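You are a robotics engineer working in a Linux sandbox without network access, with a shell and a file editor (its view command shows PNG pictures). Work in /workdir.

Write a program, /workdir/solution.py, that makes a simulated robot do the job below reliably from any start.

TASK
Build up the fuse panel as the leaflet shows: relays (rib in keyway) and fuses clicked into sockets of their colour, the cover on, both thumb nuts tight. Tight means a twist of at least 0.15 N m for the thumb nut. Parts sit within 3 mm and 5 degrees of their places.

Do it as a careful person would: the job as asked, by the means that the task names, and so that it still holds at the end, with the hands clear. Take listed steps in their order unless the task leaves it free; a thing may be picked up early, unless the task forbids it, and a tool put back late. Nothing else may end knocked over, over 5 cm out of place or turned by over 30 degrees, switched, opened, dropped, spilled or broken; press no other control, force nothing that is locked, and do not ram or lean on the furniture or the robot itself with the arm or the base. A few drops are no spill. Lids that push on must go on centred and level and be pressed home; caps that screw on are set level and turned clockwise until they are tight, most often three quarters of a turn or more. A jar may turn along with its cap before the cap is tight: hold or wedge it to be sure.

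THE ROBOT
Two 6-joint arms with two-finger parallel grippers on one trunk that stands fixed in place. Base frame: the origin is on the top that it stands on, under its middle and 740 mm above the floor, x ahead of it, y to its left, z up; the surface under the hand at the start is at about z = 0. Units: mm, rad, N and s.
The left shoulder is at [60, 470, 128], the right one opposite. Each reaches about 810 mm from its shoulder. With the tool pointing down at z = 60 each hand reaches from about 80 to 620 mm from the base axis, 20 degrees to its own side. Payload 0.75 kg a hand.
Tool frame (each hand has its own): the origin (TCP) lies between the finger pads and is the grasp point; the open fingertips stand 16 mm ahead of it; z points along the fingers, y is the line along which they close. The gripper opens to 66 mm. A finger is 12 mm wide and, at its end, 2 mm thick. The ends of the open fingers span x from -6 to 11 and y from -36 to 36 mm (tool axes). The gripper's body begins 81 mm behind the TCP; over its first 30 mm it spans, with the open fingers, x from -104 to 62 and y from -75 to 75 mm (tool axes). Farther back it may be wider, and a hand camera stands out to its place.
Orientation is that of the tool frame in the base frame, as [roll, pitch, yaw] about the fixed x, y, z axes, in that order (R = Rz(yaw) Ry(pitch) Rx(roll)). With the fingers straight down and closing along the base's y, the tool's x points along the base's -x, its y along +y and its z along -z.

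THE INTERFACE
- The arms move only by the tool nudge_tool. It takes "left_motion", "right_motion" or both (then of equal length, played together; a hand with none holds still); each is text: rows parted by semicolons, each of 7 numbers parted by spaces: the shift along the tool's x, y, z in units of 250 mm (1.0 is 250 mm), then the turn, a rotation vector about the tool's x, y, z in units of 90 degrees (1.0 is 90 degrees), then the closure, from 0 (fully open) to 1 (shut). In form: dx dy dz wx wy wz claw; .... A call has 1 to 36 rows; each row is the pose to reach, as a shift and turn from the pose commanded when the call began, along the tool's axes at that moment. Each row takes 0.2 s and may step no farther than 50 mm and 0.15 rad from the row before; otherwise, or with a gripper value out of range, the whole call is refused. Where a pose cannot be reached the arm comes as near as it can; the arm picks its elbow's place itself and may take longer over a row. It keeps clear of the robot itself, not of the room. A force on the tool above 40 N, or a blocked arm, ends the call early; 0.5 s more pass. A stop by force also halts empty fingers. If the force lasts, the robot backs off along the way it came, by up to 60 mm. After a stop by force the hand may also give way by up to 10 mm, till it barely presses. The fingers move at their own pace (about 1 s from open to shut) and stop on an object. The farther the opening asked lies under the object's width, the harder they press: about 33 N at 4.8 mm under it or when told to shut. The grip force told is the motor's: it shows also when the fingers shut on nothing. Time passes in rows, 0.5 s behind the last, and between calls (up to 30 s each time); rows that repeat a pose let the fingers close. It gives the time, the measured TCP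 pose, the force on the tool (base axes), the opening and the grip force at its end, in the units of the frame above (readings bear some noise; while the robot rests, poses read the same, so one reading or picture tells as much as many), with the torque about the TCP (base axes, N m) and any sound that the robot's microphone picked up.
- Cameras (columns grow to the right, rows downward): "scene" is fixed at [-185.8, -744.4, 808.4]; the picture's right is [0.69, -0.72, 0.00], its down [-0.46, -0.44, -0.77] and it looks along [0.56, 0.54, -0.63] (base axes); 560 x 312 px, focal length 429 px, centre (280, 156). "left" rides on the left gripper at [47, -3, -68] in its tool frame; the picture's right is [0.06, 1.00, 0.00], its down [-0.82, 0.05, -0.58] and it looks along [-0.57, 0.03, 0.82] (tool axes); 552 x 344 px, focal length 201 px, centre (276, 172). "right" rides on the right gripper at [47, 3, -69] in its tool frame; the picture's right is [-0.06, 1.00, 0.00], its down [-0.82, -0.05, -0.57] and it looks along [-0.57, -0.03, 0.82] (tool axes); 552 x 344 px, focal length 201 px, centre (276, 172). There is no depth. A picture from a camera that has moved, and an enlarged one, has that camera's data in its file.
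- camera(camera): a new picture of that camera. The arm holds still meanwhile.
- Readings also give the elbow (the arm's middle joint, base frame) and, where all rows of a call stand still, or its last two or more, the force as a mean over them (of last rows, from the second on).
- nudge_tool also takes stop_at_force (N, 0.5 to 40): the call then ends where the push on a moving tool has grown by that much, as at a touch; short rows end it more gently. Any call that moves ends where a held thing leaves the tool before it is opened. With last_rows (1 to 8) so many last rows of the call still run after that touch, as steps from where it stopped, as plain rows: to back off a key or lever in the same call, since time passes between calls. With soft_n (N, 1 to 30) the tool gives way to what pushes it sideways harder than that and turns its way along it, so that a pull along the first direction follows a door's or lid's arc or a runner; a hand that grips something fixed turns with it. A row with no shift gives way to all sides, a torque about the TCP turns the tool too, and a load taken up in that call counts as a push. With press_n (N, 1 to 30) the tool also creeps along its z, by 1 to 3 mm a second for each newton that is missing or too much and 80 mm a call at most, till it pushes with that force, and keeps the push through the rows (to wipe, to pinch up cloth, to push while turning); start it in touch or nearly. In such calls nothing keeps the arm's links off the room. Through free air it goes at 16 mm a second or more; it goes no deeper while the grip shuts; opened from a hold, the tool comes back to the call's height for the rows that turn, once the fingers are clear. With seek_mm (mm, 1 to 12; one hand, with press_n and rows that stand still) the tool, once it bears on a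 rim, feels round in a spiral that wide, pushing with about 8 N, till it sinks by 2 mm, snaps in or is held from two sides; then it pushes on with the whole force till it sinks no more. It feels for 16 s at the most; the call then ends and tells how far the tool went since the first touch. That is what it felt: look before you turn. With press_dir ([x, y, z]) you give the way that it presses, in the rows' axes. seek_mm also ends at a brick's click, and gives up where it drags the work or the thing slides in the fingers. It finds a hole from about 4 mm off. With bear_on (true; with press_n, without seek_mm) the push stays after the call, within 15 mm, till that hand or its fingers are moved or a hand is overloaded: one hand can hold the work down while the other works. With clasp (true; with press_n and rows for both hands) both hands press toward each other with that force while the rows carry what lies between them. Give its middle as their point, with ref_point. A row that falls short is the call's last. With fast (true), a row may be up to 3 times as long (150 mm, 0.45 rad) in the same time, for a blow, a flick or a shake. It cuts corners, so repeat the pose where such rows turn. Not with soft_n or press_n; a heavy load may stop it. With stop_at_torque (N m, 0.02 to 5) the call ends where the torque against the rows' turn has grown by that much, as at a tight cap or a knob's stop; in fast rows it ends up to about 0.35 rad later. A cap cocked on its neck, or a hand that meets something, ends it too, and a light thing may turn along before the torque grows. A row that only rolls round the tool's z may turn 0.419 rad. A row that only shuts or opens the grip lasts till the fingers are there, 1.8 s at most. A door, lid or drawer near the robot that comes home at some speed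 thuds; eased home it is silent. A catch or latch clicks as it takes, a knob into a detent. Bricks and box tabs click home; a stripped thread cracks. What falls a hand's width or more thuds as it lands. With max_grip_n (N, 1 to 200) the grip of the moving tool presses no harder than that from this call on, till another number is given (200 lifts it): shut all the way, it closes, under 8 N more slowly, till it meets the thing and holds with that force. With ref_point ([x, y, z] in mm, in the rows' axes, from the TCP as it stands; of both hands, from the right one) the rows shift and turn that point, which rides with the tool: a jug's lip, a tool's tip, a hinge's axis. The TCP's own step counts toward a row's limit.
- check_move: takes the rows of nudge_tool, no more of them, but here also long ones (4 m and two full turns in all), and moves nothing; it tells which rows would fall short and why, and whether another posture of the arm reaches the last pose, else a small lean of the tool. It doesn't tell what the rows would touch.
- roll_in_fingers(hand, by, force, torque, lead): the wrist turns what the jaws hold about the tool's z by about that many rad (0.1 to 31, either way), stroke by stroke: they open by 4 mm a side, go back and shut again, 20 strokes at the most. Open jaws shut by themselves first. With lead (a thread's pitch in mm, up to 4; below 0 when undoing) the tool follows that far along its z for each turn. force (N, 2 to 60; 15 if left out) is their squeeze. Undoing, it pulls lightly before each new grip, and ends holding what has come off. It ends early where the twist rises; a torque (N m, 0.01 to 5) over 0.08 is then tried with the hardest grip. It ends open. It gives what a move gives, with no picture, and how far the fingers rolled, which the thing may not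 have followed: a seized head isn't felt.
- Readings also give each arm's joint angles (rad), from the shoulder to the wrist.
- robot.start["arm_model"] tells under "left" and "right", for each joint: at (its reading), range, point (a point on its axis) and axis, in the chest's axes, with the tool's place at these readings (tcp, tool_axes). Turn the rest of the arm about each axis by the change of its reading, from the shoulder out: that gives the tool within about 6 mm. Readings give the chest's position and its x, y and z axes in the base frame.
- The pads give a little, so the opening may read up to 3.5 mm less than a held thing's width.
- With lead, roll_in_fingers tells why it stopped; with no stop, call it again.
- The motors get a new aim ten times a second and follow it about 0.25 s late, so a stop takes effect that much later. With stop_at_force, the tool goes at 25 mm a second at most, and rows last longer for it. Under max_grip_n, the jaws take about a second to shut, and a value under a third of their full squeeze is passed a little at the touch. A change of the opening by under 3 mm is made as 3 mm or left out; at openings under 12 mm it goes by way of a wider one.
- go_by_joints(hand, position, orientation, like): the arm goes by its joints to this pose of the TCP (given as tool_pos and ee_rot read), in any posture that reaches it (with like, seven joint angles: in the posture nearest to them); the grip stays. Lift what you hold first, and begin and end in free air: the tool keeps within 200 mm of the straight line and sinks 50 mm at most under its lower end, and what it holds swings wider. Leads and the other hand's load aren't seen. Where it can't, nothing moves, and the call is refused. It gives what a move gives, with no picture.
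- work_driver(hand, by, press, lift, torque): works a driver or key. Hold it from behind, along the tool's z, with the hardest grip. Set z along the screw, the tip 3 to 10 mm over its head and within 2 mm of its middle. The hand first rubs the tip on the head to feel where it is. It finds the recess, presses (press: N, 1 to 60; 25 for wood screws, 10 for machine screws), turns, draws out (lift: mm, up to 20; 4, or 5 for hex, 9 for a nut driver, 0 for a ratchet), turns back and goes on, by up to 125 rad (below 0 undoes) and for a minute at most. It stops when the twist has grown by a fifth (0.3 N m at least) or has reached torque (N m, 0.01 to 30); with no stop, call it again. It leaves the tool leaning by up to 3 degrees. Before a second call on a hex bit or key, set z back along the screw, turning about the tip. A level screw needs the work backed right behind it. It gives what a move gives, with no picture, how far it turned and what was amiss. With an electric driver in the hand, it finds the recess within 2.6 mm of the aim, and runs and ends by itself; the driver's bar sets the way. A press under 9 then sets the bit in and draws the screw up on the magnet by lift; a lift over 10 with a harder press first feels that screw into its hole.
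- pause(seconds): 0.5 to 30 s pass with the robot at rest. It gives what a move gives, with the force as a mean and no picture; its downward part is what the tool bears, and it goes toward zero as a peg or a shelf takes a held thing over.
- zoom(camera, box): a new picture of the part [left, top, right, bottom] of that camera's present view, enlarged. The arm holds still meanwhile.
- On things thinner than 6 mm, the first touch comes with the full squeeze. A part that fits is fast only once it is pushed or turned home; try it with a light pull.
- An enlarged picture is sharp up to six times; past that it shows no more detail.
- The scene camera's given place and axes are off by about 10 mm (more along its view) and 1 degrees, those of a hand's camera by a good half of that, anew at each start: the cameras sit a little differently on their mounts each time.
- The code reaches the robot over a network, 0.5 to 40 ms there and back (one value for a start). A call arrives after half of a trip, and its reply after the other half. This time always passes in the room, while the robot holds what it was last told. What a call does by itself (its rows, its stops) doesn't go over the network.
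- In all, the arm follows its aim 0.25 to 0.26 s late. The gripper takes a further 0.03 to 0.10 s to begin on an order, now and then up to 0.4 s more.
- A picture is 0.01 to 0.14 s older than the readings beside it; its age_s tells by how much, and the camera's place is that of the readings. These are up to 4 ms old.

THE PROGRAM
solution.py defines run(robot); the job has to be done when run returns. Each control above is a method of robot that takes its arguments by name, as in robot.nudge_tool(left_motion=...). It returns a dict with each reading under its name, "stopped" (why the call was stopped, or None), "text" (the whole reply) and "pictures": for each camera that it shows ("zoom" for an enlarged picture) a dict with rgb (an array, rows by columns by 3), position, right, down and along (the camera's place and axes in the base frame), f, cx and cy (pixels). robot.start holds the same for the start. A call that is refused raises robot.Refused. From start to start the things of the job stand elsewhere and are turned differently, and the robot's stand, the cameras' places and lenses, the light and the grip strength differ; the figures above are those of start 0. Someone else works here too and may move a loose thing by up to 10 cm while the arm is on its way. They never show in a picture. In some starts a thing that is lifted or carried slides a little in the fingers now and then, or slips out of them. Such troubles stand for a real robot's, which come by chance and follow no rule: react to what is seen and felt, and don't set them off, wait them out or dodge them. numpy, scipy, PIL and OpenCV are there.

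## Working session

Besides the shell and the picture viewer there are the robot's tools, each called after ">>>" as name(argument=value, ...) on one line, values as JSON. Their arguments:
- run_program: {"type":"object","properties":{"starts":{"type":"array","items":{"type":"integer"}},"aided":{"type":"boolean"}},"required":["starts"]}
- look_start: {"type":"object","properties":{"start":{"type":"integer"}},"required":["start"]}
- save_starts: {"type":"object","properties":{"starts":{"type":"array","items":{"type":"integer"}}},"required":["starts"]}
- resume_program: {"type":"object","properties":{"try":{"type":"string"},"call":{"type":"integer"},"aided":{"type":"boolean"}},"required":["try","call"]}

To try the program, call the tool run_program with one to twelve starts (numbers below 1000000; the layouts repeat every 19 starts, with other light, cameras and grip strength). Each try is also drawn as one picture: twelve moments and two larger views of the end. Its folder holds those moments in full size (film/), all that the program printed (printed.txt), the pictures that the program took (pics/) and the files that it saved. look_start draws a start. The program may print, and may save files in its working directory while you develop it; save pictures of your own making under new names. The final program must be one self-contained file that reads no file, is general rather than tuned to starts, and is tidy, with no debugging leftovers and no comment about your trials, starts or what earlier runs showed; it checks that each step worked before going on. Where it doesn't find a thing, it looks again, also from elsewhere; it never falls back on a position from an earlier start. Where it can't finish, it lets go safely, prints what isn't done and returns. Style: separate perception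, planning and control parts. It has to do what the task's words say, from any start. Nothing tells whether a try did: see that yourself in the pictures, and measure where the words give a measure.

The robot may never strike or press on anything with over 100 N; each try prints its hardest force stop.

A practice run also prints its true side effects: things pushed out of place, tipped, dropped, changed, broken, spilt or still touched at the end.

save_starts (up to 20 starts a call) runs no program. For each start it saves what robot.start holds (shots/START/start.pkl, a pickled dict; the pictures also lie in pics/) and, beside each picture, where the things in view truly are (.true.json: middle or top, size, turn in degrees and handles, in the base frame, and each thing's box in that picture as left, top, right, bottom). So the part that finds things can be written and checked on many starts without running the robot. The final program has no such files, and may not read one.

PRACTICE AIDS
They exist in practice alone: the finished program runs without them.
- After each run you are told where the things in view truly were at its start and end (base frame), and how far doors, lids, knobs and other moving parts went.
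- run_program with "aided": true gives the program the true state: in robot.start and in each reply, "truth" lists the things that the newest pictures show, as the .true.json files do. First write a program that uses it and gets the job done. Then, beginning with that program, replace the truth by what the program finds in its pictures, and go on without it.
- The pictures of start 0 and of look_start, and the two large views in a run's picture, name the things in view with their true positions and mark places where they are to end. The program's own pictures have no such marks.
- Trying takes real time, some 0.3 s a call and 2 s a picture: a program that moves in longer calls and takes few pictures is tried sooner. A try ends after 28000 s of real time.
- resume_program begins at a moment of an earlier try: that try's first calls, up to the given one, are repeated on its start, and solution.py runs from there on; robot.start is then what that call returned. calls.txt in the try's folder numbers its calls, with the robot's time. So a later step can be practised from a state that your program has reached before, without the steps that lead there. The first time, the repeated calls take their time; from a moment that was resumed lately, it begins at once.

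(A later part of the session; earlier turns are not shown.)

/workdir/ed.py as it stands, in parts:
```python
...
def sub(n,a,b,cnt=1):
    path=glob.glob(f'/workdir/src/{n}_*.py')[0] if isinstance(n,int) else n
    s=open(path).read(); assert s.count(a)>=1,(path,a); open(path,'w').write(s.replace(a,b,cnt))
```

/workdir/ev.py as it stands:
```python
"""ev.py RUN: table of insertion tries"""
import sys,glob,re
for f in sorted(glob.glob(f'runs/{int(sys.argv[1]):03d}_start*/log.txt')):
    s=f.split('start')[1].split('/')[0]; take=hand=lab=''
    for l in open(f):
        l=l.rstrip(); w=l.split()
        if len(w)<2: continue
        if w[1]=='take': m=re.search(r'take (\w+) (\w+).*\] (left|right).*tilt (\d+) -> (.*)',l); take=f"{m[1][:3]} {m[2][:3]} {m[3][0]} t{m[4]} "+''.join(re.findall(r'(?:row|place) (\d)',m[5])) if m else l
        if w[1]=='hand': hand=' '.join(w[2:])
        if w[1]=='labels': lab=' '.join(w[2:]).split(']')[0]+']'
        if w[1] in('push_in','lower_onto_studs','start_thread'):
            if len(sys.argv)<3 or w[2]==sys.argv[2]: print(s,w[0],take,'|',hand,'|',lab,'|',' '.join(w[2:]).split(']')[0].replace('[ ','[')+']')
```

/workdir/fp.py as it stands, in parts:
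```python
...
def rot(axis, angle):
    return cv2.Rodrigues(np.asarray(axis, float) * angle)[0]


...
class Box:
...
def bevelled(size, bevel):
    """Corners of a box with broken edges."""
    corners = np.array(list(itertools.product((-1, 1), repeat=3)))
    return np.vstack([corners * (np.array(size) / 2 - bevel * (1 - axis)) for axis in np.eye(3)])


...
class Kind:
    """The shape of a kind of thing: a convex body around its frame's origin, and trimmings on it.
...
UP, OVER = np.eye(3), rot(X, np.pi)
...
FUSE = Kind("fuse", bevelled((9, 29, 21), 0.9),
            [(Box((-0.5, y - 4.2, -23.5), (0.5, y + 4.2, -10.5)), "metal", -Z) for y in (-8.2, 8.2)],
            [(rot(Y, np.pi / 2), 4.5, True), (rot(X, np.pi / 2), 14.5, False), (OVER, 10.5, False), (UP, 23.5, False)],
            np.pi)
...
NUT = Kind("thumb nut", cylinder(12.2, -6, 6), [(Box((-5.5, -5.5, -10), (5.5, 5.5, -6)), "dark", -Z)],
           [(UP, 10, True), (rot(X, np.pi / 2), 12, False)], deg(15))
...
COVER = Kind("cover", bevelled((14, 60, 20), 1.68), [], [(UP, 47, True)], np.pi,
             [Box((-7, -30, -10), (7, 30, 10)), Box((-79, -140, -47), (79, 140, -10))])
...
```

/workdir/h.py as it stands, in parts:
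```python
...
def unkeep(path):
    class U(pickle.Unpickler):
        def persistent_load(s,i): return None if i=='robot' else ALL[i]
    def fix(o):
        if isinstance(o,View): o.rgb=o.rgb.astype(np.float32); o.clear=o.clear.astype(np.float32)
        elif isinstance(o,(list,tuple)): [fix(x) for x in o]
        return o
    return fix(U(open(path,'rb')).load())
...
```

```bash
cd /workdir; python3 ev.py 30 False | cut -c1-170 | head -90; cat pv.py; ls tmp/hands | head -50; cat t10.py
```

```text
0 859 red fus r t49 32 | 0.85 [ 2.2 -0. 0.6] [ 0.1 -15.4 0.2] | 222 0.93 [-0.1 0. 0.1] | False [1.2 1.1 14.8]
0 872 red fus r t49 32 | 0.93 [-0.7 0.3 -0. ] [ 0.1 5.3 -0.5] | 230 0.92 [-0. 0.1 -0. ] | False [1.6 0. 10.7]
0 885 red fus r t49 32 | 0.93 [-0.3 0. -0. ] [0.1 2.1 0.1] | 231 0.89 [ 0.1 -0.1 -0. ] | False [0.4 0. 10.8]
0 1315 dar thu r t0  | 0.52 [ 0.4 -0.8 0.4] [-0. -0. -0.] | 35 0.44 [-0.2 0.2 -0. ] | False [-2.3 2. 5.3]
0 1387 dar thu l t0  | 0.59 [ 0. -0.4 0. ] [-0. -0. -0.] | 51 0.80 [-0.3 -0.2 0.1] | False [-7. 14.6 3. ]
0 1410 dar thu l t0  | 0.59 [ 0. -0.1 -0.1] [-0. -0. 0.] | 43 0.72 [-0.2 -0.3 -0. ] | False [-8.3 10.6 7.9]
1 811 blu fus r t49 21 | 0.93 [0.3 0.2 0.1] [-0.6 2. -0.3] | 147 0.84 [-0.4 0. 0.1] | False [1.1 2.4 12.4]
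1 829 blu fus r t49 21 | 0.84 [-0.1 0.1 -0. ] [-0.2 0.6 0. ] | 145 0.86 [-0.4 -0. 0.1] | False [1. 2.5 12.2]
1 847 blu fus r t49 21 | 0.82 [-0.1 0.1 -0. ] [-0.2 0.9 -0.1] | 144 0.85 [-0.5 -0.1 0.1] | False [1.8 2.5 11.9]
1 888 blu fus r t43 21 | 0.82 [0.6 0.5 0.2] [ 0.1 2.3 -0.1] | 137 0.86 [-0.4 0.1 0.2] | False [2.2 2.2 10.2]
1 968 red fus r t49 24 | 0.90 [-0.3 -0.2 0.8] [-0.2 0.4 -0.2] | 185 0.86 [-0.9 -0.1 -0. ] | False [0.7 2.4 13.3]
2 568 yel fus l t49 23 | 0.69 [-0. 1.2 -0. ] [-0.3 -1.1 0.2] | 174 0.85 [ 0. -0.1 0.2] | False [1.8 0.5 13.8]
2 579 yel fus l t49 23 | 0.74 [-0.6 0.2 -0. ] [-0.1 3.9 -0.2] | 171 0.83 [-0.2 0. 0.3] | False [3.1 -0.1 13.3]
2 591 yel fus l t49 23 | 0.74 [-1. 0.1 -0.1] [-0.2 5.4 -0.1] | 177 0.86 [-0.1 -0.2 0.2] | False [2.1 0.3 13. ]
2 709 yel fus l t49 23 | 0.79 [-1.1 0.1 -0.9] [0.3 1.4 0.1] | 180 0.84 [ 0.1 -0.3 0.4] | False [-0.2 -0.1 10.5]
2 1049 yel fus l t49 34 | 0.79 [-0.3 -0.3 -0.1] [0.4 0.6 0. ] | 278 0.91 [-0.1 -0.5 0. ] | False [0.3 -2.4 12.3]
2 1066 yel fus l t49 34 | 0.76 [-0. -0. -0.] [0.3 0. 0.1] | 271 0.90 [ 0. -0.5 0.2] | False [0.1 -2.1 12.3]
2 1146 ora fus l t49 36 | 0.85 [-0.8 -0.2 -0.2] [-0.1 0.2 0.2] | 200 0.90 [-0.4 -0.5 0.1] | False [0.8 -2.7 13.1]
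2 1162 ora fus l t49 36 | 0.90 [ 0. 0.1 -0. ] [0.2 0.3 0.1] | 195 0.89 [-0.3 -0.6 -0. ] | False [0.8 -2.1 13. ]
2 1178 ora fus l t49 36 | 0.82 [-0.2 -0. -0. ] [ 0. 1. -0.1] | 200 0.92 [-0.2 -0.5 0.1] | False [0.4 -2.3 13.2]
2 1281 blu fus l t49 35 | 0.87 [ 1.4 0.3 -0.3] [ 0.1 -10.2 0.6] | 233 0.88 [-0.3 -0.6 0. ] | False [1.3 -2.5 11.2]
2 1300 blu fus l t49 35 | 0.93 [ 0. -0.1 0. ] [ 0.1 -0.4 0.2] | 252 0.88 [-0.3 -0.4 -0.2] | False [2.6 -1.9 11. ]
2 1320 blu fus l t49 35 | 0.90 [ 0. -0. 0.] [ 0.1 -0.1 -0.1] | 248 0.87 [-0.2 -0.5 0.1] | False [2.5 -2. 10.5]
2 1433 red fus l t49 32 | 0.99 [1. 0.4 0.2] [ 0.1 -10.6 0.3] | 241 0.89 [ 0.1 -0.3 0.2] | False [1.1 -1.5 12.6]
3 486 gre fus l t49 26 | 0.68 [-0.8 -0.3 -0. ] [0.3 1. 0.2] | 117 0.84 [-0. -0.3 0.1] | False [-0.2 -0.4 11.8]
3 502 gre fus l t49 26 | 0.75 [-0.2 0. -0.1] [0.4 1. 0.4] | 114 0.83 [ 0.1 -0.5 -0.1] | False [-0.5 0.1 11.8]
4 748 yel fus l t49 25 | 0.74 [0. 0.1 0. ] [0.1 0.4 0.5] | 135 0.81 [-0.3 -0.6 -0.1] | False [-0.2 0.3 11.6]
4 816 gre fus r t49 33 | 0.74 [-1. -0.7 -0.5] [ 0.5 -2.2 0.3] | 244 0.87 [ 0.1 0.4 -0.2] | False [0.5 1.9 16.4]
4 828 gre fus r t49 33 | 0.76 [ 0.2 0.1 -0.8] [ 0.4 0.4 -0.2] | 239 0.86 [ 0.3 0.4 -0.1] | False [0. 0.2 11.4]
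4 846 gre fus r t49 33 | 0.76 [-0.5 -0. -0. ] [ 0.3 3.2 -0.1] | 244 0.87 [ 0.4 0.3 -0.2] | False [-0.4 0.3 11.6]
4 883 gre fus r t43 33 | 0.75 [-1. -0.3 -0.9] [ 0.5 -19.6 -0.2] | 186 0.96 [ 0.2 0.3 -0.4] | False [1.9 -0.5 10.7]
4 897 gre fus r t43 33 | 0.82 [-0. 0.2 -0. ] [-0.1 0.5 0.1] | 172 0.91 [ 0.2 -0. 0.2] | False [1.5 -0.9 10.4]
4 911 gre fus r t43 33 | 0.82 [ 0.7 0. -0.5] [0. 1.9 0. ] | 186 0.90 [ 0. -0.1 -0. ] | False [1.9 0.5 10.1]
5 482 yel fus l t43 25 | 0.69 [-0.5 1.1 -0.1] [ 0. -0.7 -0.3] | 131 0.81 [-0.4 -0.4 -0.2] | False [0.8 -0.9 15.9]
5 582 gre fus l t43 26 | 0.71 [-0. -0.3 -0.3] [ -0.2 -21.2 0.1] | 104 0.95 [-0.7 -0.1 -0.3] | False [1.8 -0.8 11.3]
5 597 gre fus l t43 26 | 0.74 [ 0.7 -0.1 -0.5] [ 0.1 3.4 -0.1] | 108 0.96 [-0.7 0.2 -0.2] | False [1.9 -0.4 11.1]
5 610 gre fus l t43 26 | 0.75 [-0.6 0.1 0.6] [ 0.2 -0.6 -0. ] | 95 0.93 [-0.8 -0.1 -0.2] | False [1.3 -0.7 15.8]
5 704 ora fus r t49 22 | 0.85 [-0.2 -0.5 -0.1] [-0.2 1.3 0.1] | 149 0.85 [-0.1 -0. -0.1] | False [0. 1.4 13. ]
5 1209 blu fus l t43 35 | 0.77 [ 1.3 -0.2 0.6] [-0.2 15.9 -0. ] | 97 0.86 [-0.4 -0.2 0. ] | False [-0.4 -2.7 11.7]
5 1224 blu fus l t43 35 | 0.62 [-0. 0. 0.1] [ 0. 0.6 -0. ] | 73 0.85 [-0.4 -0.2 -0. ] | False [-0.9 -2.6 12. ]
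5 1242 blu fus l t43 35 | 0.57 [-0. -0. 0.1] [ 0.1 -1.2 -0. ] | 68 0.79 [-0.4 -0. 0. ] | False [-0.2 -2.2 12.3]
5 1293 blu fus r t43 35 | 0.68 [-0.3 0.1 1. ] [ 0.3 12.3 -0.1] | 109 0.96 [-0.1 -0.3 -0.2] | False [0.8 0.5 16.3]
5 1311 blu fus r t43 35 | 0.63 [-0.7 0.2 0.5] [-0.1 19.9 -0.1] | 100 0.96 [-0.3 -0.3 -0.3] | False [-2.4 0.8 23.8]
5 1329 blu fus r t43 35 | 0.66 [-0. 0.1 0.1] [ 0. 2.6 -0. ] | 79 1.00 [-0.3 -0.2 -0.4] | False [-5.7 -0.5 40.1]
6 482 yel fus l t43 25 | 0.90 [ 0.1 0. -1.5] [-0. 14.7 -0. ] | 162 0.93 [-0.1 -0.3 0.3] | False [0.1 -0.3 11. ]
6 500 yel fus l t43 25 | 0.78 [0. 0.1 0.2] [-0.2 -0.2 -0.1] | 155 1.00 [-0.2 -0.2 0. ] | False [0.2 -1.3 11.8]
6 516 yel fus l t43 25 | 0.77 [-0. 0. -0.1] [-0.2 0.2 -0.1] | 150 1.00 [-0.2 -0.2 0.1] | False [-1. -1. 11.6]
6 610 gre fus l t43 26 | 0.87 [ 0.5 0.4 -0.8] [-0. 12.5 0. ] | 75 0.79 [ 0.3 -0.1 0.3] | False [0.4 -1.8 11.8]
7 883 red fus r t49 32 | 0.94 [1.3 0.2 0.6] [ 0. -11.3 0.3] | 252 0.91 [ 0.2 -0.3 -0. ] | False [2. -0.4 12.8]
7 900 red fus r t49 32 | 0.95 [-0.4 -0. -0. ] [ 0.1 3. -0.1] | 249 0.88 [-0.1 -0.3 -0.2] | False [0.4 1.1 12.8]
7 913 red fus r t49 32 | 0.95 [-0.2 -0. -0. ] [ 0.1 1.1 -0.1] | 248 0.87 [-0. -0.2 -0.3] | False [0.7 0.9 12.7]
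7 952 red fus r t49 32 | 0.96 [1.9 0.3 0.9] [ 0. -11.5 0.4] | 251 0.92 [-0.1 -0.3 -0. ] | False [3.1 0.8 12.2]
7 966 red fus r t49 32 | 0.98 [-0.3 0. -0. ] [ 0.1 2.1 -0.2] | 250 0.88 [-0.1 -0.2 -0.2] | False [1.5 0.2 11.8]
7 978 red fus r t49 32 | 0.98 [-0.3 -0. -0. ] [ 0.1 1.6 -0.1] | 249 0.89 [ 0. -0. -0.2] | False [0.5 1.4 12.6]
7 1014 red fus r t49 32 | 0.95 [2.4 0.1 0.2] [ 0.1 -13.8 -0.4] | 244 0.90 [ 0. -0.1 -0.2] | False [-0.9 1.4 12.1]
"""pv.py COLS RUN:START:CALL:tag ... -> tmp/g.png with the last overlay of that tag at or before the call"""
import sys,glob,cv2,re,numpy as np
cols=int(sys.argv[1]); ims=[]; W=1500//cols
for a in sys.argv[2:]:
    r,s,n,tags=a.split(':')
    for tag in tags.split(','):
        fs=[f for f in sorted(glob.glob(f'runs/{int(r):03d}_start{s}/d*_{tag}*.jpg')) if int(re.search(r'/d(\d+)',f)[1])<=int(n)]
        im=cv2.imread(fs[-1]); im=cv2.resize(im,(W,int(W*344/552)),interpolation=cv2.INTER_AREA)
        cv2.putText(im,f's{s} '+fs[-1].split('/d')[-1][:-4],(4,im.shape[0]-6),0,.45,(255,255,0),1); ims.append(im)
while len(ims)%cols: ims.append(ims[0]*0)
cv2.imwrite('tmp/g.png',np.vstack([np.hstack(ims[i:i+cols]) for i in range(0,len(ims),cols)]))
s0_hand0165.pkl
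s0_hand0232.pkl
s0_hand0296.pkl
s0_hand0372.pkl
s0_hand0440.pkl
s0_hand0480.pkl
s0_hand0538.pkl
s0_hand0606.pkl
s0_hand0670.pkl
s0_hand0731.pkl
s0_hand0792.pkl
s0_hand0849.pkl
s0_hand0864.pkl
s0_hand0877.pkl
s0_hand0911.pkl
s0_hand0974.pkl
s0_hand1037.pkl
s0_hand1096.pkl
s0_hand1162.pkl
s0_hand1224.pkl
s0_hand1266.pkl
s0_hand1300.pkl
s0_hand1320.pkl
s0_hand1369.pkl
s0_hand1392.pkl
s0_hand1415.pkl
s1_hand0152.pkl
s1_hand0223.pkl
s1_hand0290.pkl
s1_hand0364.pkl
s1_hand0442.pkl
s1_hand0505.pkl
s1_hand0565.pkl
s1_hand0641.pkl
s1_hand0681.pkl
s1_hand0730.pkl
s1_hand0798.pkl
s1_hand0816.pkl
s1_hand0834.pkl
s1_hand0875.pkl
s1_hand0893.pkl
s1_hand0955.pkl
s1_hand0973.pkl
s1_hand1042.pkl
s2_hand0161.pkl
s2_hand0228.pkl
s2_hand0280.pkl
s2_hand0336.pkl
s2_hand0475.pkl
s2_hand0514.pkl
import hf
from hf import *
import multiprocessing as mp
def one(f):
    views,thing,grip=unkeep(f)
    if thing.kind not in(FUSE,RELAY): return
    if not any(gap(inv(h.tool),grip)[0]<1e-3 for h in FITTING_HOLDS[thing.kind]): return
    g,s=fit_in_hand2(views,thing,grip); eye=apply(inv(grip)@inv(views[-1].tool),views[-1].eye)
    return f.split('/')[-1][:-4].replace('hand',''),thing.kind.name[0]+thing.colour[:2],views[-1].pose[1,3]>0,np.degrees(np.arccos(eye[2]/norm(eye))),s,*hf.LAST
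if __name__=='__main__':
    R=[r for r in mp.Pool(2).map(one,sorted(glob.glob('tmp/hands/*.pkl'))) if r]
    pickle.dump(R,open('tmp/hf.pkl','wb'))
    for k in 'fr':
        for lo,hi in((0,25),(25,55),(55,100)):
            A=np.array([[r[4],r[6],*r[7]] for r in R if r[1][0]==k and lo<=r[3]<hi])
            if len(A): print(k,lo,hi,len(A),'median',np.median(A,0).round(2),'mad',np.median(abs(A-np.median(A,0)),0).round(2),'min share',A[:,0].min().round(2))
    for r in R:
        if abs(r[6])>3.5 or abs(r[7][0])>2 or abs(r[7][2])>3 or r[4]<.5: print(r[0],r[1],f'a{r[3]:.0f} sh {r[4]:.2f} turn {r[6]:.1f}',r[7].round(1))
```

```bash
cd /workdir
cp -r src old/src_ctx5; cat ed.py build.py; cat t12.py | head -40; rm -rf runs/030_start*/pics runs/02[0-8]_start0/pics; du -sh runs; ls runs/030_start0 | sed 's/[0-9]\+//g' | sort | uniq -c
```

```text
import glob
def sub(n,a,b,cnt=1):
    path=glob.glob(f'/workdir/src/{n}_*.py')[0] if isinstance(n,int) else n
    s=open(path).read(); assert s.count(a)>=1,(path,a); open(path,'w').write(s.replace(a,b,cnt))
import glob
open('/workdir/fp.py','w').write(''.join(open(f).read() for f in sorted(glob.glob('/workdir/src/[0-9]*.py'))))
import hf
from hf import *
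import multiprocessing as mp
R=pickle.load(open('tmp/hf.pkl','rb'))
def sel(k,lo,hi,n): x=[r[0] for r in R if r[1][0]==k and lo<=r[3]<hi]; return [unkeep(f"tmp/hands/{n.replace('_','_hand')}.pkl") for n in x[::max(1,len(x)//n)][:n]]
D={'f':[sel('f',0,25,5),sel('f',55,100,7)],'r':[sel('r',0,25,5),sel('r',25,100,7)]}
def one(a):
    k,H,b=a
    if k=='f': kind=Kind('fuse',bevelled((9,29,H),b),[(Box((-.5,y-4,H/2-34),(.5,y+4,-H/2)),'metal',-Z) for y in(-8,8)],[],0)
    else: kind=Kind('relay',bevelled((28,28,H),b),[],[],0)
    out=[]
    for S in D[k]:
        A=[]
        for views,thing,grip in S:
            g,s=fit_in_hand2(views,Thing(kind,thing.colour,None),grip); A.append([s,hf.LAST[1],*hf.LAST[2]])
        A=np.array(A); out.append(f'{A[:,0].mean():.3f} turn {np.median(A[:,1]):.1f}/{np.median(abs(A[:,1]-np.median(A[:,1]))):.1f} a {np.median(A[:,2]):.1f} d {np.median(A[:,4]):.1f}')
    return a,out
if __name__=='__main__':
    for r in mp.Pool(2).imap(one,[('f',H,b) for H in(21.7,22) for b in(.6,.75,.8)]+[('r',H,b) for H in(24.7,25,25.3) for b in(1.0,1.05)]): print(*r)
6.9G	runs
      1 calls.txt
     26 d_hand.jpg
     39 d_hover.jpg
     26 d_sight.jpg
     22 d_update.jpg
      1 film
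      1 film.png
     26 hand.pkl
     39 hov.pkl
      1 log.txt
      1 printed.txt
      1 sends.pkl
      1 solution.py
     82 state.pkl
     22 upd.pkl
```

```bash
cd /workdir; export OMP_NUM_THREADS=1 OPENBLAS_NUM_THREADS=1; cat > tmp/e1.py <<'E'
from ed import sub
sub(2,'''FUSE = Kind("fuse", bevelled((9, 29, 21), 0.9),
            [(Box((-0.5, y - 4.2, -23.5), (0.5, y + 4.2, -10.5)), "metal", -Z) for y in (-8.2, 8.2)],
            [(rot(Y, np.pi / 2), 4.5, True), (rot(X, np.pi / 2), 14.5, False), (OVER, 10.5, False), (UP, 23.5, False)],
            np.pi)
RELAY = Kind("relay", bevelled((28, 28, 24), 0.6),
             [(Box((-8, -8.5, -24), (9, 8.5, -12)), "metal", -Z), (Box((14, -2, -12), (17, 2, 11)), "dark", X)],
             [(rot(X, np.pi / 2), 14, True), (rot(X, -np.pi / 2), 14, True), (rot(Y, -np.pi / 2), 14, False),
              (rot(Y, np.pi / 2), 16, False), (OVER, 12, False), (UP, 24, False)], 2 * np.pi)''',
'''FUSE = Kind("fuse", bevelled((9, 29, 21.7), 0.72),
            [(Box((-0.5, y - 4, -23.15), (0.5, y + 4, -10.85)), "metal", -Z) for y in (-8, 8)],
            [(rot(Y, np.pi / 2), 4.5, True), (rot(X, np.pi / 2), 14.5, False), (OVER, 10.85, False), (UP, 23.15, False)],
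            np.pi)
RELAY = Kind("relay", bevelled((28, 28, 25), 1.0),
             [(Box((-8, -8.5, -23.5), (9, 8.5, -12.5)), "metal", -Z), (Box((14, -2, -12.5), (17, 2, 11.5)), "dark", X)],
             [(rot(X, np.pi / 2), 14, True), (rot(X, -np.pi / 2), 14, True), (rot(Y, -np.pi / 2), 14, False),
              (rot(Y, np.pi / 2), 16, False), (OVER, 12.5, False), (UP, 23.5, False)], 2 * np.pi)''')
sub(2,'(RELAY, 12.8, [np.pi]) if name == "relay" else (FUSE, 10.5, [np.pi, 0])','(RELAY, 13.0, [np.pi]) if name == "relay" else (FUSE, 10.65, [np.pi, 0])')
E
python3 tmp/e1.py; python3 build.py; ls tmp/hands | wc -l; python3 - <<'E'
from h import *
for f in sorted(glob.glob('tmp/hands/*.pkl')):
    v,t,g=unkeep(f)
    if t.kind in(NUT,COVER): print(f.split('/')[-1][:-4],t.kind.name,end='; ')
E
```

```text
176
s0_hand1266 cover; s0_hand1300 thumb nut; s0_hand1320 thumb nut; s0_hand1369 thumb nut; s0_hand1392 thumb nut; s0_hand1415 thumb nut; s2_hand1482 cover; s2_hand1513 thumb nut; 
```

```bash
cd /workdir; export OMP_NUM_THREADS=1 OPENBLAS_NUM_THREADS=1; python3 hf.py s0_hand1266 s2_hand1482 s0_hand1300 s0_hand1320 s0_hand1369 s0_hand1392 s0_hand1415 s2_hand1513 s0_hand0849; sed -n '/take dark/,$p' runs/030_start0/log.txt | cut -c1-170
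```

```text
s0_hand1266 0.56 26 turn -0.4 [-1.   0.3 -2. ] 1.2s
s2_hand1482 0.55 33 turn -1.0 [-0.6  0.  -0.4] 1.2s
s0_hand1300 0.69 17 turn -1.3 [-1.2  0.2  1.4] 0.4s
s0_hand1320 0.67 16 turn -0.4 [-0.1 -0.2  1. ] 0.4s
s0_hand1369 0.69 17 turn 0.0 [-0.7  0.   2.4] 0.4s
s0_hand1392 0.69 17 turn -2.5 [-0.4  0.   2.4] 0.4s
s0_hand1415 0.69 17 turn -0.4 [-0.4  0.   2. ] 0.4s
s2_hand1513 0.71 19 turn -0.9 [-0.4  0.2  0.2] 0.4s
s0_hand0849 0.82 50 turn 0.6 [-0.3  0.2 -1.4] 1.1s
1253  take dark cover [ 345. -480.   47.] right cost 0.4 open 28 tilt 1 -> cover
1256   hover 0.82 [ 0.4 -0.7 -0. ] [0.  0.3 0. ]
1257    settle x0 [ 0.2 -0.6  0.7] F [ 0.  -1.2  2.4]
1259    settle x1 [-0.1  0.1 -0.8] F [1.2 0.5 1.2]
1261   width 13.6
1266   hand 0.81 [ 0.2 -0.7  1.3] [-0.6  0.1 -0.2]
1267   labels 66 0.75 [ 0.4 -0.  -0.2] [-0. -0. -0.]
1276    settle x8 [-0.5 -1.2 -1.1] F [-1.2 -1.2 -5.4]
1279    press 8 z 85.8 moved [-0.8 -0.1 -1. ] F [ 1.5  2.7 11.8] w 13.6
1280    press 0 z 84.7 moved [-0.  0.  0.] F [-0.5 -1.1 -2.8] w 13.6
1280   lower_onto_studs True [ 0.8  0.1 -2.3] [ 0.2 -0.1  0. ] z0 87.0
1282   FITTED cover True
1282 == advance sim 1808 wall 1838
1285   update 4.1s ['dat 0.84 [ 244 -233   10]'] missing []
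1285 == advance sim 1811 wall 1846
1285  take dark thumb nut [ 244. -233.   10.] right cost 0.4 open 38 tilt 0 -> right thumb nut
1288   hover 0.75 [0.3 0.2 0. ] [0.  0.  1.2]
1290    settle x1 [0.2 0.2 0.1] F [0.2 1.2 1.3]
1292    settle x1 [0.2 0.5 0.5] F [-0.5  0.   1.4]
1294   width 22.9
1300   hand 0.52 [ 0.4 -0.8  0.4] [-0. -0. -0.]
1301   labels 35 0.44 [-0.2  0.2 -0. ] [-0. -0. -0.]
1307    settle x5 [-0.2  0.  -0.5] F [-0.3 -0.5 -2.9]
1309    press 6 z 99.2 moved [-0.  -0.  -0.1] F [-0.6  0.   3.4] w 22.9
1311    roll 5.1 [ 278.1 -172.5   98.2] q5 2.633 lag 0.011 [-0.05, 0.05, 0.02] 22.7
1312    press 14 z 98.2 moved [1.9 2.4 5.7] F [ 1.2  0.6 -2.5] w 22.7
1313    press 0 z 103.9 moved [ 0.7 -0.   0.1] F [ 0.  -0.5 -0.5] w 22.7
1315    roll -5.1 [ 281.2 -170.4  104.1] q5 -2.457 lag -0.008 [-0.05, 0.04, -0.04] 22.7
1315   start_thread False [-2.3  2.   5.3] [1.1 0.7 0.3] z0 98.8
1320   hand 0.52 [-0.   0.  -0.1] [-0. -0. -0.]
1321   labels 35 0.45 [-0.1  0.2 -0. ] [ 0. -0. -0.]
1327    settle x5 [ 0.3 -0.6  0.3] F [-1.1 -1.  -0.3]
1329    press 6 z 99.2 moved [-0.   0.  -0.2] F [0.3 1.8 1.6] w 22.7
1331    roll 5.1 [ 278.1 -172.2   96.2] q5 2.637 lag 0.008 [0.2, -0.06, 0.01] 22.9
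1332    press 14 z 96.2 moved [0.3 0.1 0.3] F [ -1.8  -1.4 -18.5] w 22.7
1333    press 0 z 96.4 moved [-0.3 -0.2 -0.3] F [-0.6  0.1  0.3] w 22.7
1333   start_thread True [ 0.3 -0.3 -2.7] [-0.1 -0.  68.2] z0 98.8
1334   screw False 15.708 [ 277.7 -172.1   92. ] 36.5 2.59
1335   screw False 15.708 [ 277.8 -171.8   89.1] 35.6 2.54
1336    STOP roll_in_fingers the twist at the wrist rose to the torque asked for
1336   screw True 3.159 [ 277.8 -174.3   86.3] 36.3 -0.51
1340   withstands True 4 turned -0.006 lag 0.042 [0.05, -0.04, 0.29] 22.2
1342   FITTED right thumb nut True
1342 == advance sim 2033 wall 2079
1346   update 0.4s ['dat 0.85 [ 67 -86  10]'] missing []
1346 == advance sim 2037 wall 2083
1346  take dark thumb nut [ 67. -86.  10.] left cost 0.4 open 38 tilt 0 -> left thumb nut
1350   hover 0.80 [ 0.8 -1.1  0. ] [-0.   0.   7.2]
1354    settle x3 [ 0.6  0.4 -5.1] F [ 0.5 -9.  -0.5]
1362    settle x7 [0.3 0.4 0.1] F [-0.1 -8.6 -0.3]
1364   width 22.2
1369   hand 0.59 [ 0.  -0.4  0. ] [-0. -0. -0.]
1370   labels 51 0.80 [-0.3 -0.2  0.1] [0. 0. 0.]
1379    settle x8 [ 1.3 -0.9 -0.1] F [-0.9  1.4 -2. ]
1381    press 6 z 100.5 moved [ 0.1 -0.2  0. ] F [-2.5  3.   8. ] w 22.2
1383    roll 5.1 [276.7  66.1  96.5] q5 2.473 lag 0.003 [0.02, 0.03, -0.02] 22.2
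1384    press 14 z 96.5 moved [ 3.3 -3.7  5.5] F [ 0.4  0.  -2. ] w 22.2
1385    press 0 z 102.0 moved [ 1.7 -1.9  0.1] F [-1.9  4.  -0.9] w 22.2
1387    roll -5.1 [282.9  58.8 102.2] q5 -2.613 lag -0.01 [-0.04, -0.03, -0.02] 22.2
1387   start_thread False [-7.  14.6  3. ] [ 1.2  1.4 -1.4] z0 99.2
1392   hand 0.59 [ 0.  -0.1 -0.1] [-0. -0.  0.]
1393   labels 43 0.72 [-0.2 -0.3 -0. ] [-0.  0.  0.]
1402    settle x8 [ 0.3 -1.  -2. ] F [ 1.  -1.7  0.6]
1404    press 6 z 100.4 moved [0. 0. 0.] F [-1.   2.4  5. ] w 22.2
1406    roll 5.1 [280.1  69.2 100.6] q5 2.467 lag 0.009 [0.02, 0.01, -0.01] 22.2
1407    press 14 z 100.6 moved [ 3.6 -4.5  6.5] F [ 0.4 -0.5 -2.3] w 22.2
1408    press 0 z 107.0 moved [ 0.8 -1.3  0.4] F [-2.5  3.9 -1. ] w 22.2
1410    roll -5.1 [285.3  62.3 107.2] q5 -2.625 lag -0.01 [-0.01, -0.06, 0.0] 22.2
1410   start_thread False [-8.3 10.6  7.9] [ 1.5  1.9 -0.4] z0 99.2
1415   hand 0.58 [-0.  -0.1 -0.1] [-0.  0.  0.]
1416   labels 51 0.77 [-0.1 -0.2  0. ] [ 0. -0.  0.]
1424    settle x7 [-0.1  0.2  0.5] F [ 2.3 -4.1 -1.1]
1426    press 6 z 100.2 moved [ 0.   0.1 -0. ] F [-2.7  3.6  8.1] w 22.2
1428    roll 5.1 [281.4  74.5  96.2] q5 2.466 lag 0.007 [0.15, 0.07, 0.03] 22.2
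1429    press 14 z 96.2 moved [-0.6 -0.4  0.4] F [ -4.7   8.5 -17.2] w 22.2
1430    press 0 z 96.5 moved [ 0.1  0.3 -0.3] F [-4.8  6.  -1.2] w 22.2
1430   start_thread True [ 0.1 -0.1 -3.1] [-1.2 -0.  68.1] z0 99.3
1431   screw False 12.741 [277.3  76.5  85.5] 65.8 2.64
1432   screw False 15.708 [281.3  76.7  85.2] 66.0 2.61
1433    STOP roll_in_fingers the twist at the wrist rose to the torque asked for
1433   screw True 6.685 [280.7  73.1  91.5] 65.8 0.02
1439   withstands True 6 turned 0.029 lag 0.031 [-0.21, 0.01, 0.25] 22.2
1441   FITTED left thumb nut True
1441 == park sim 2368 wall 2442
```

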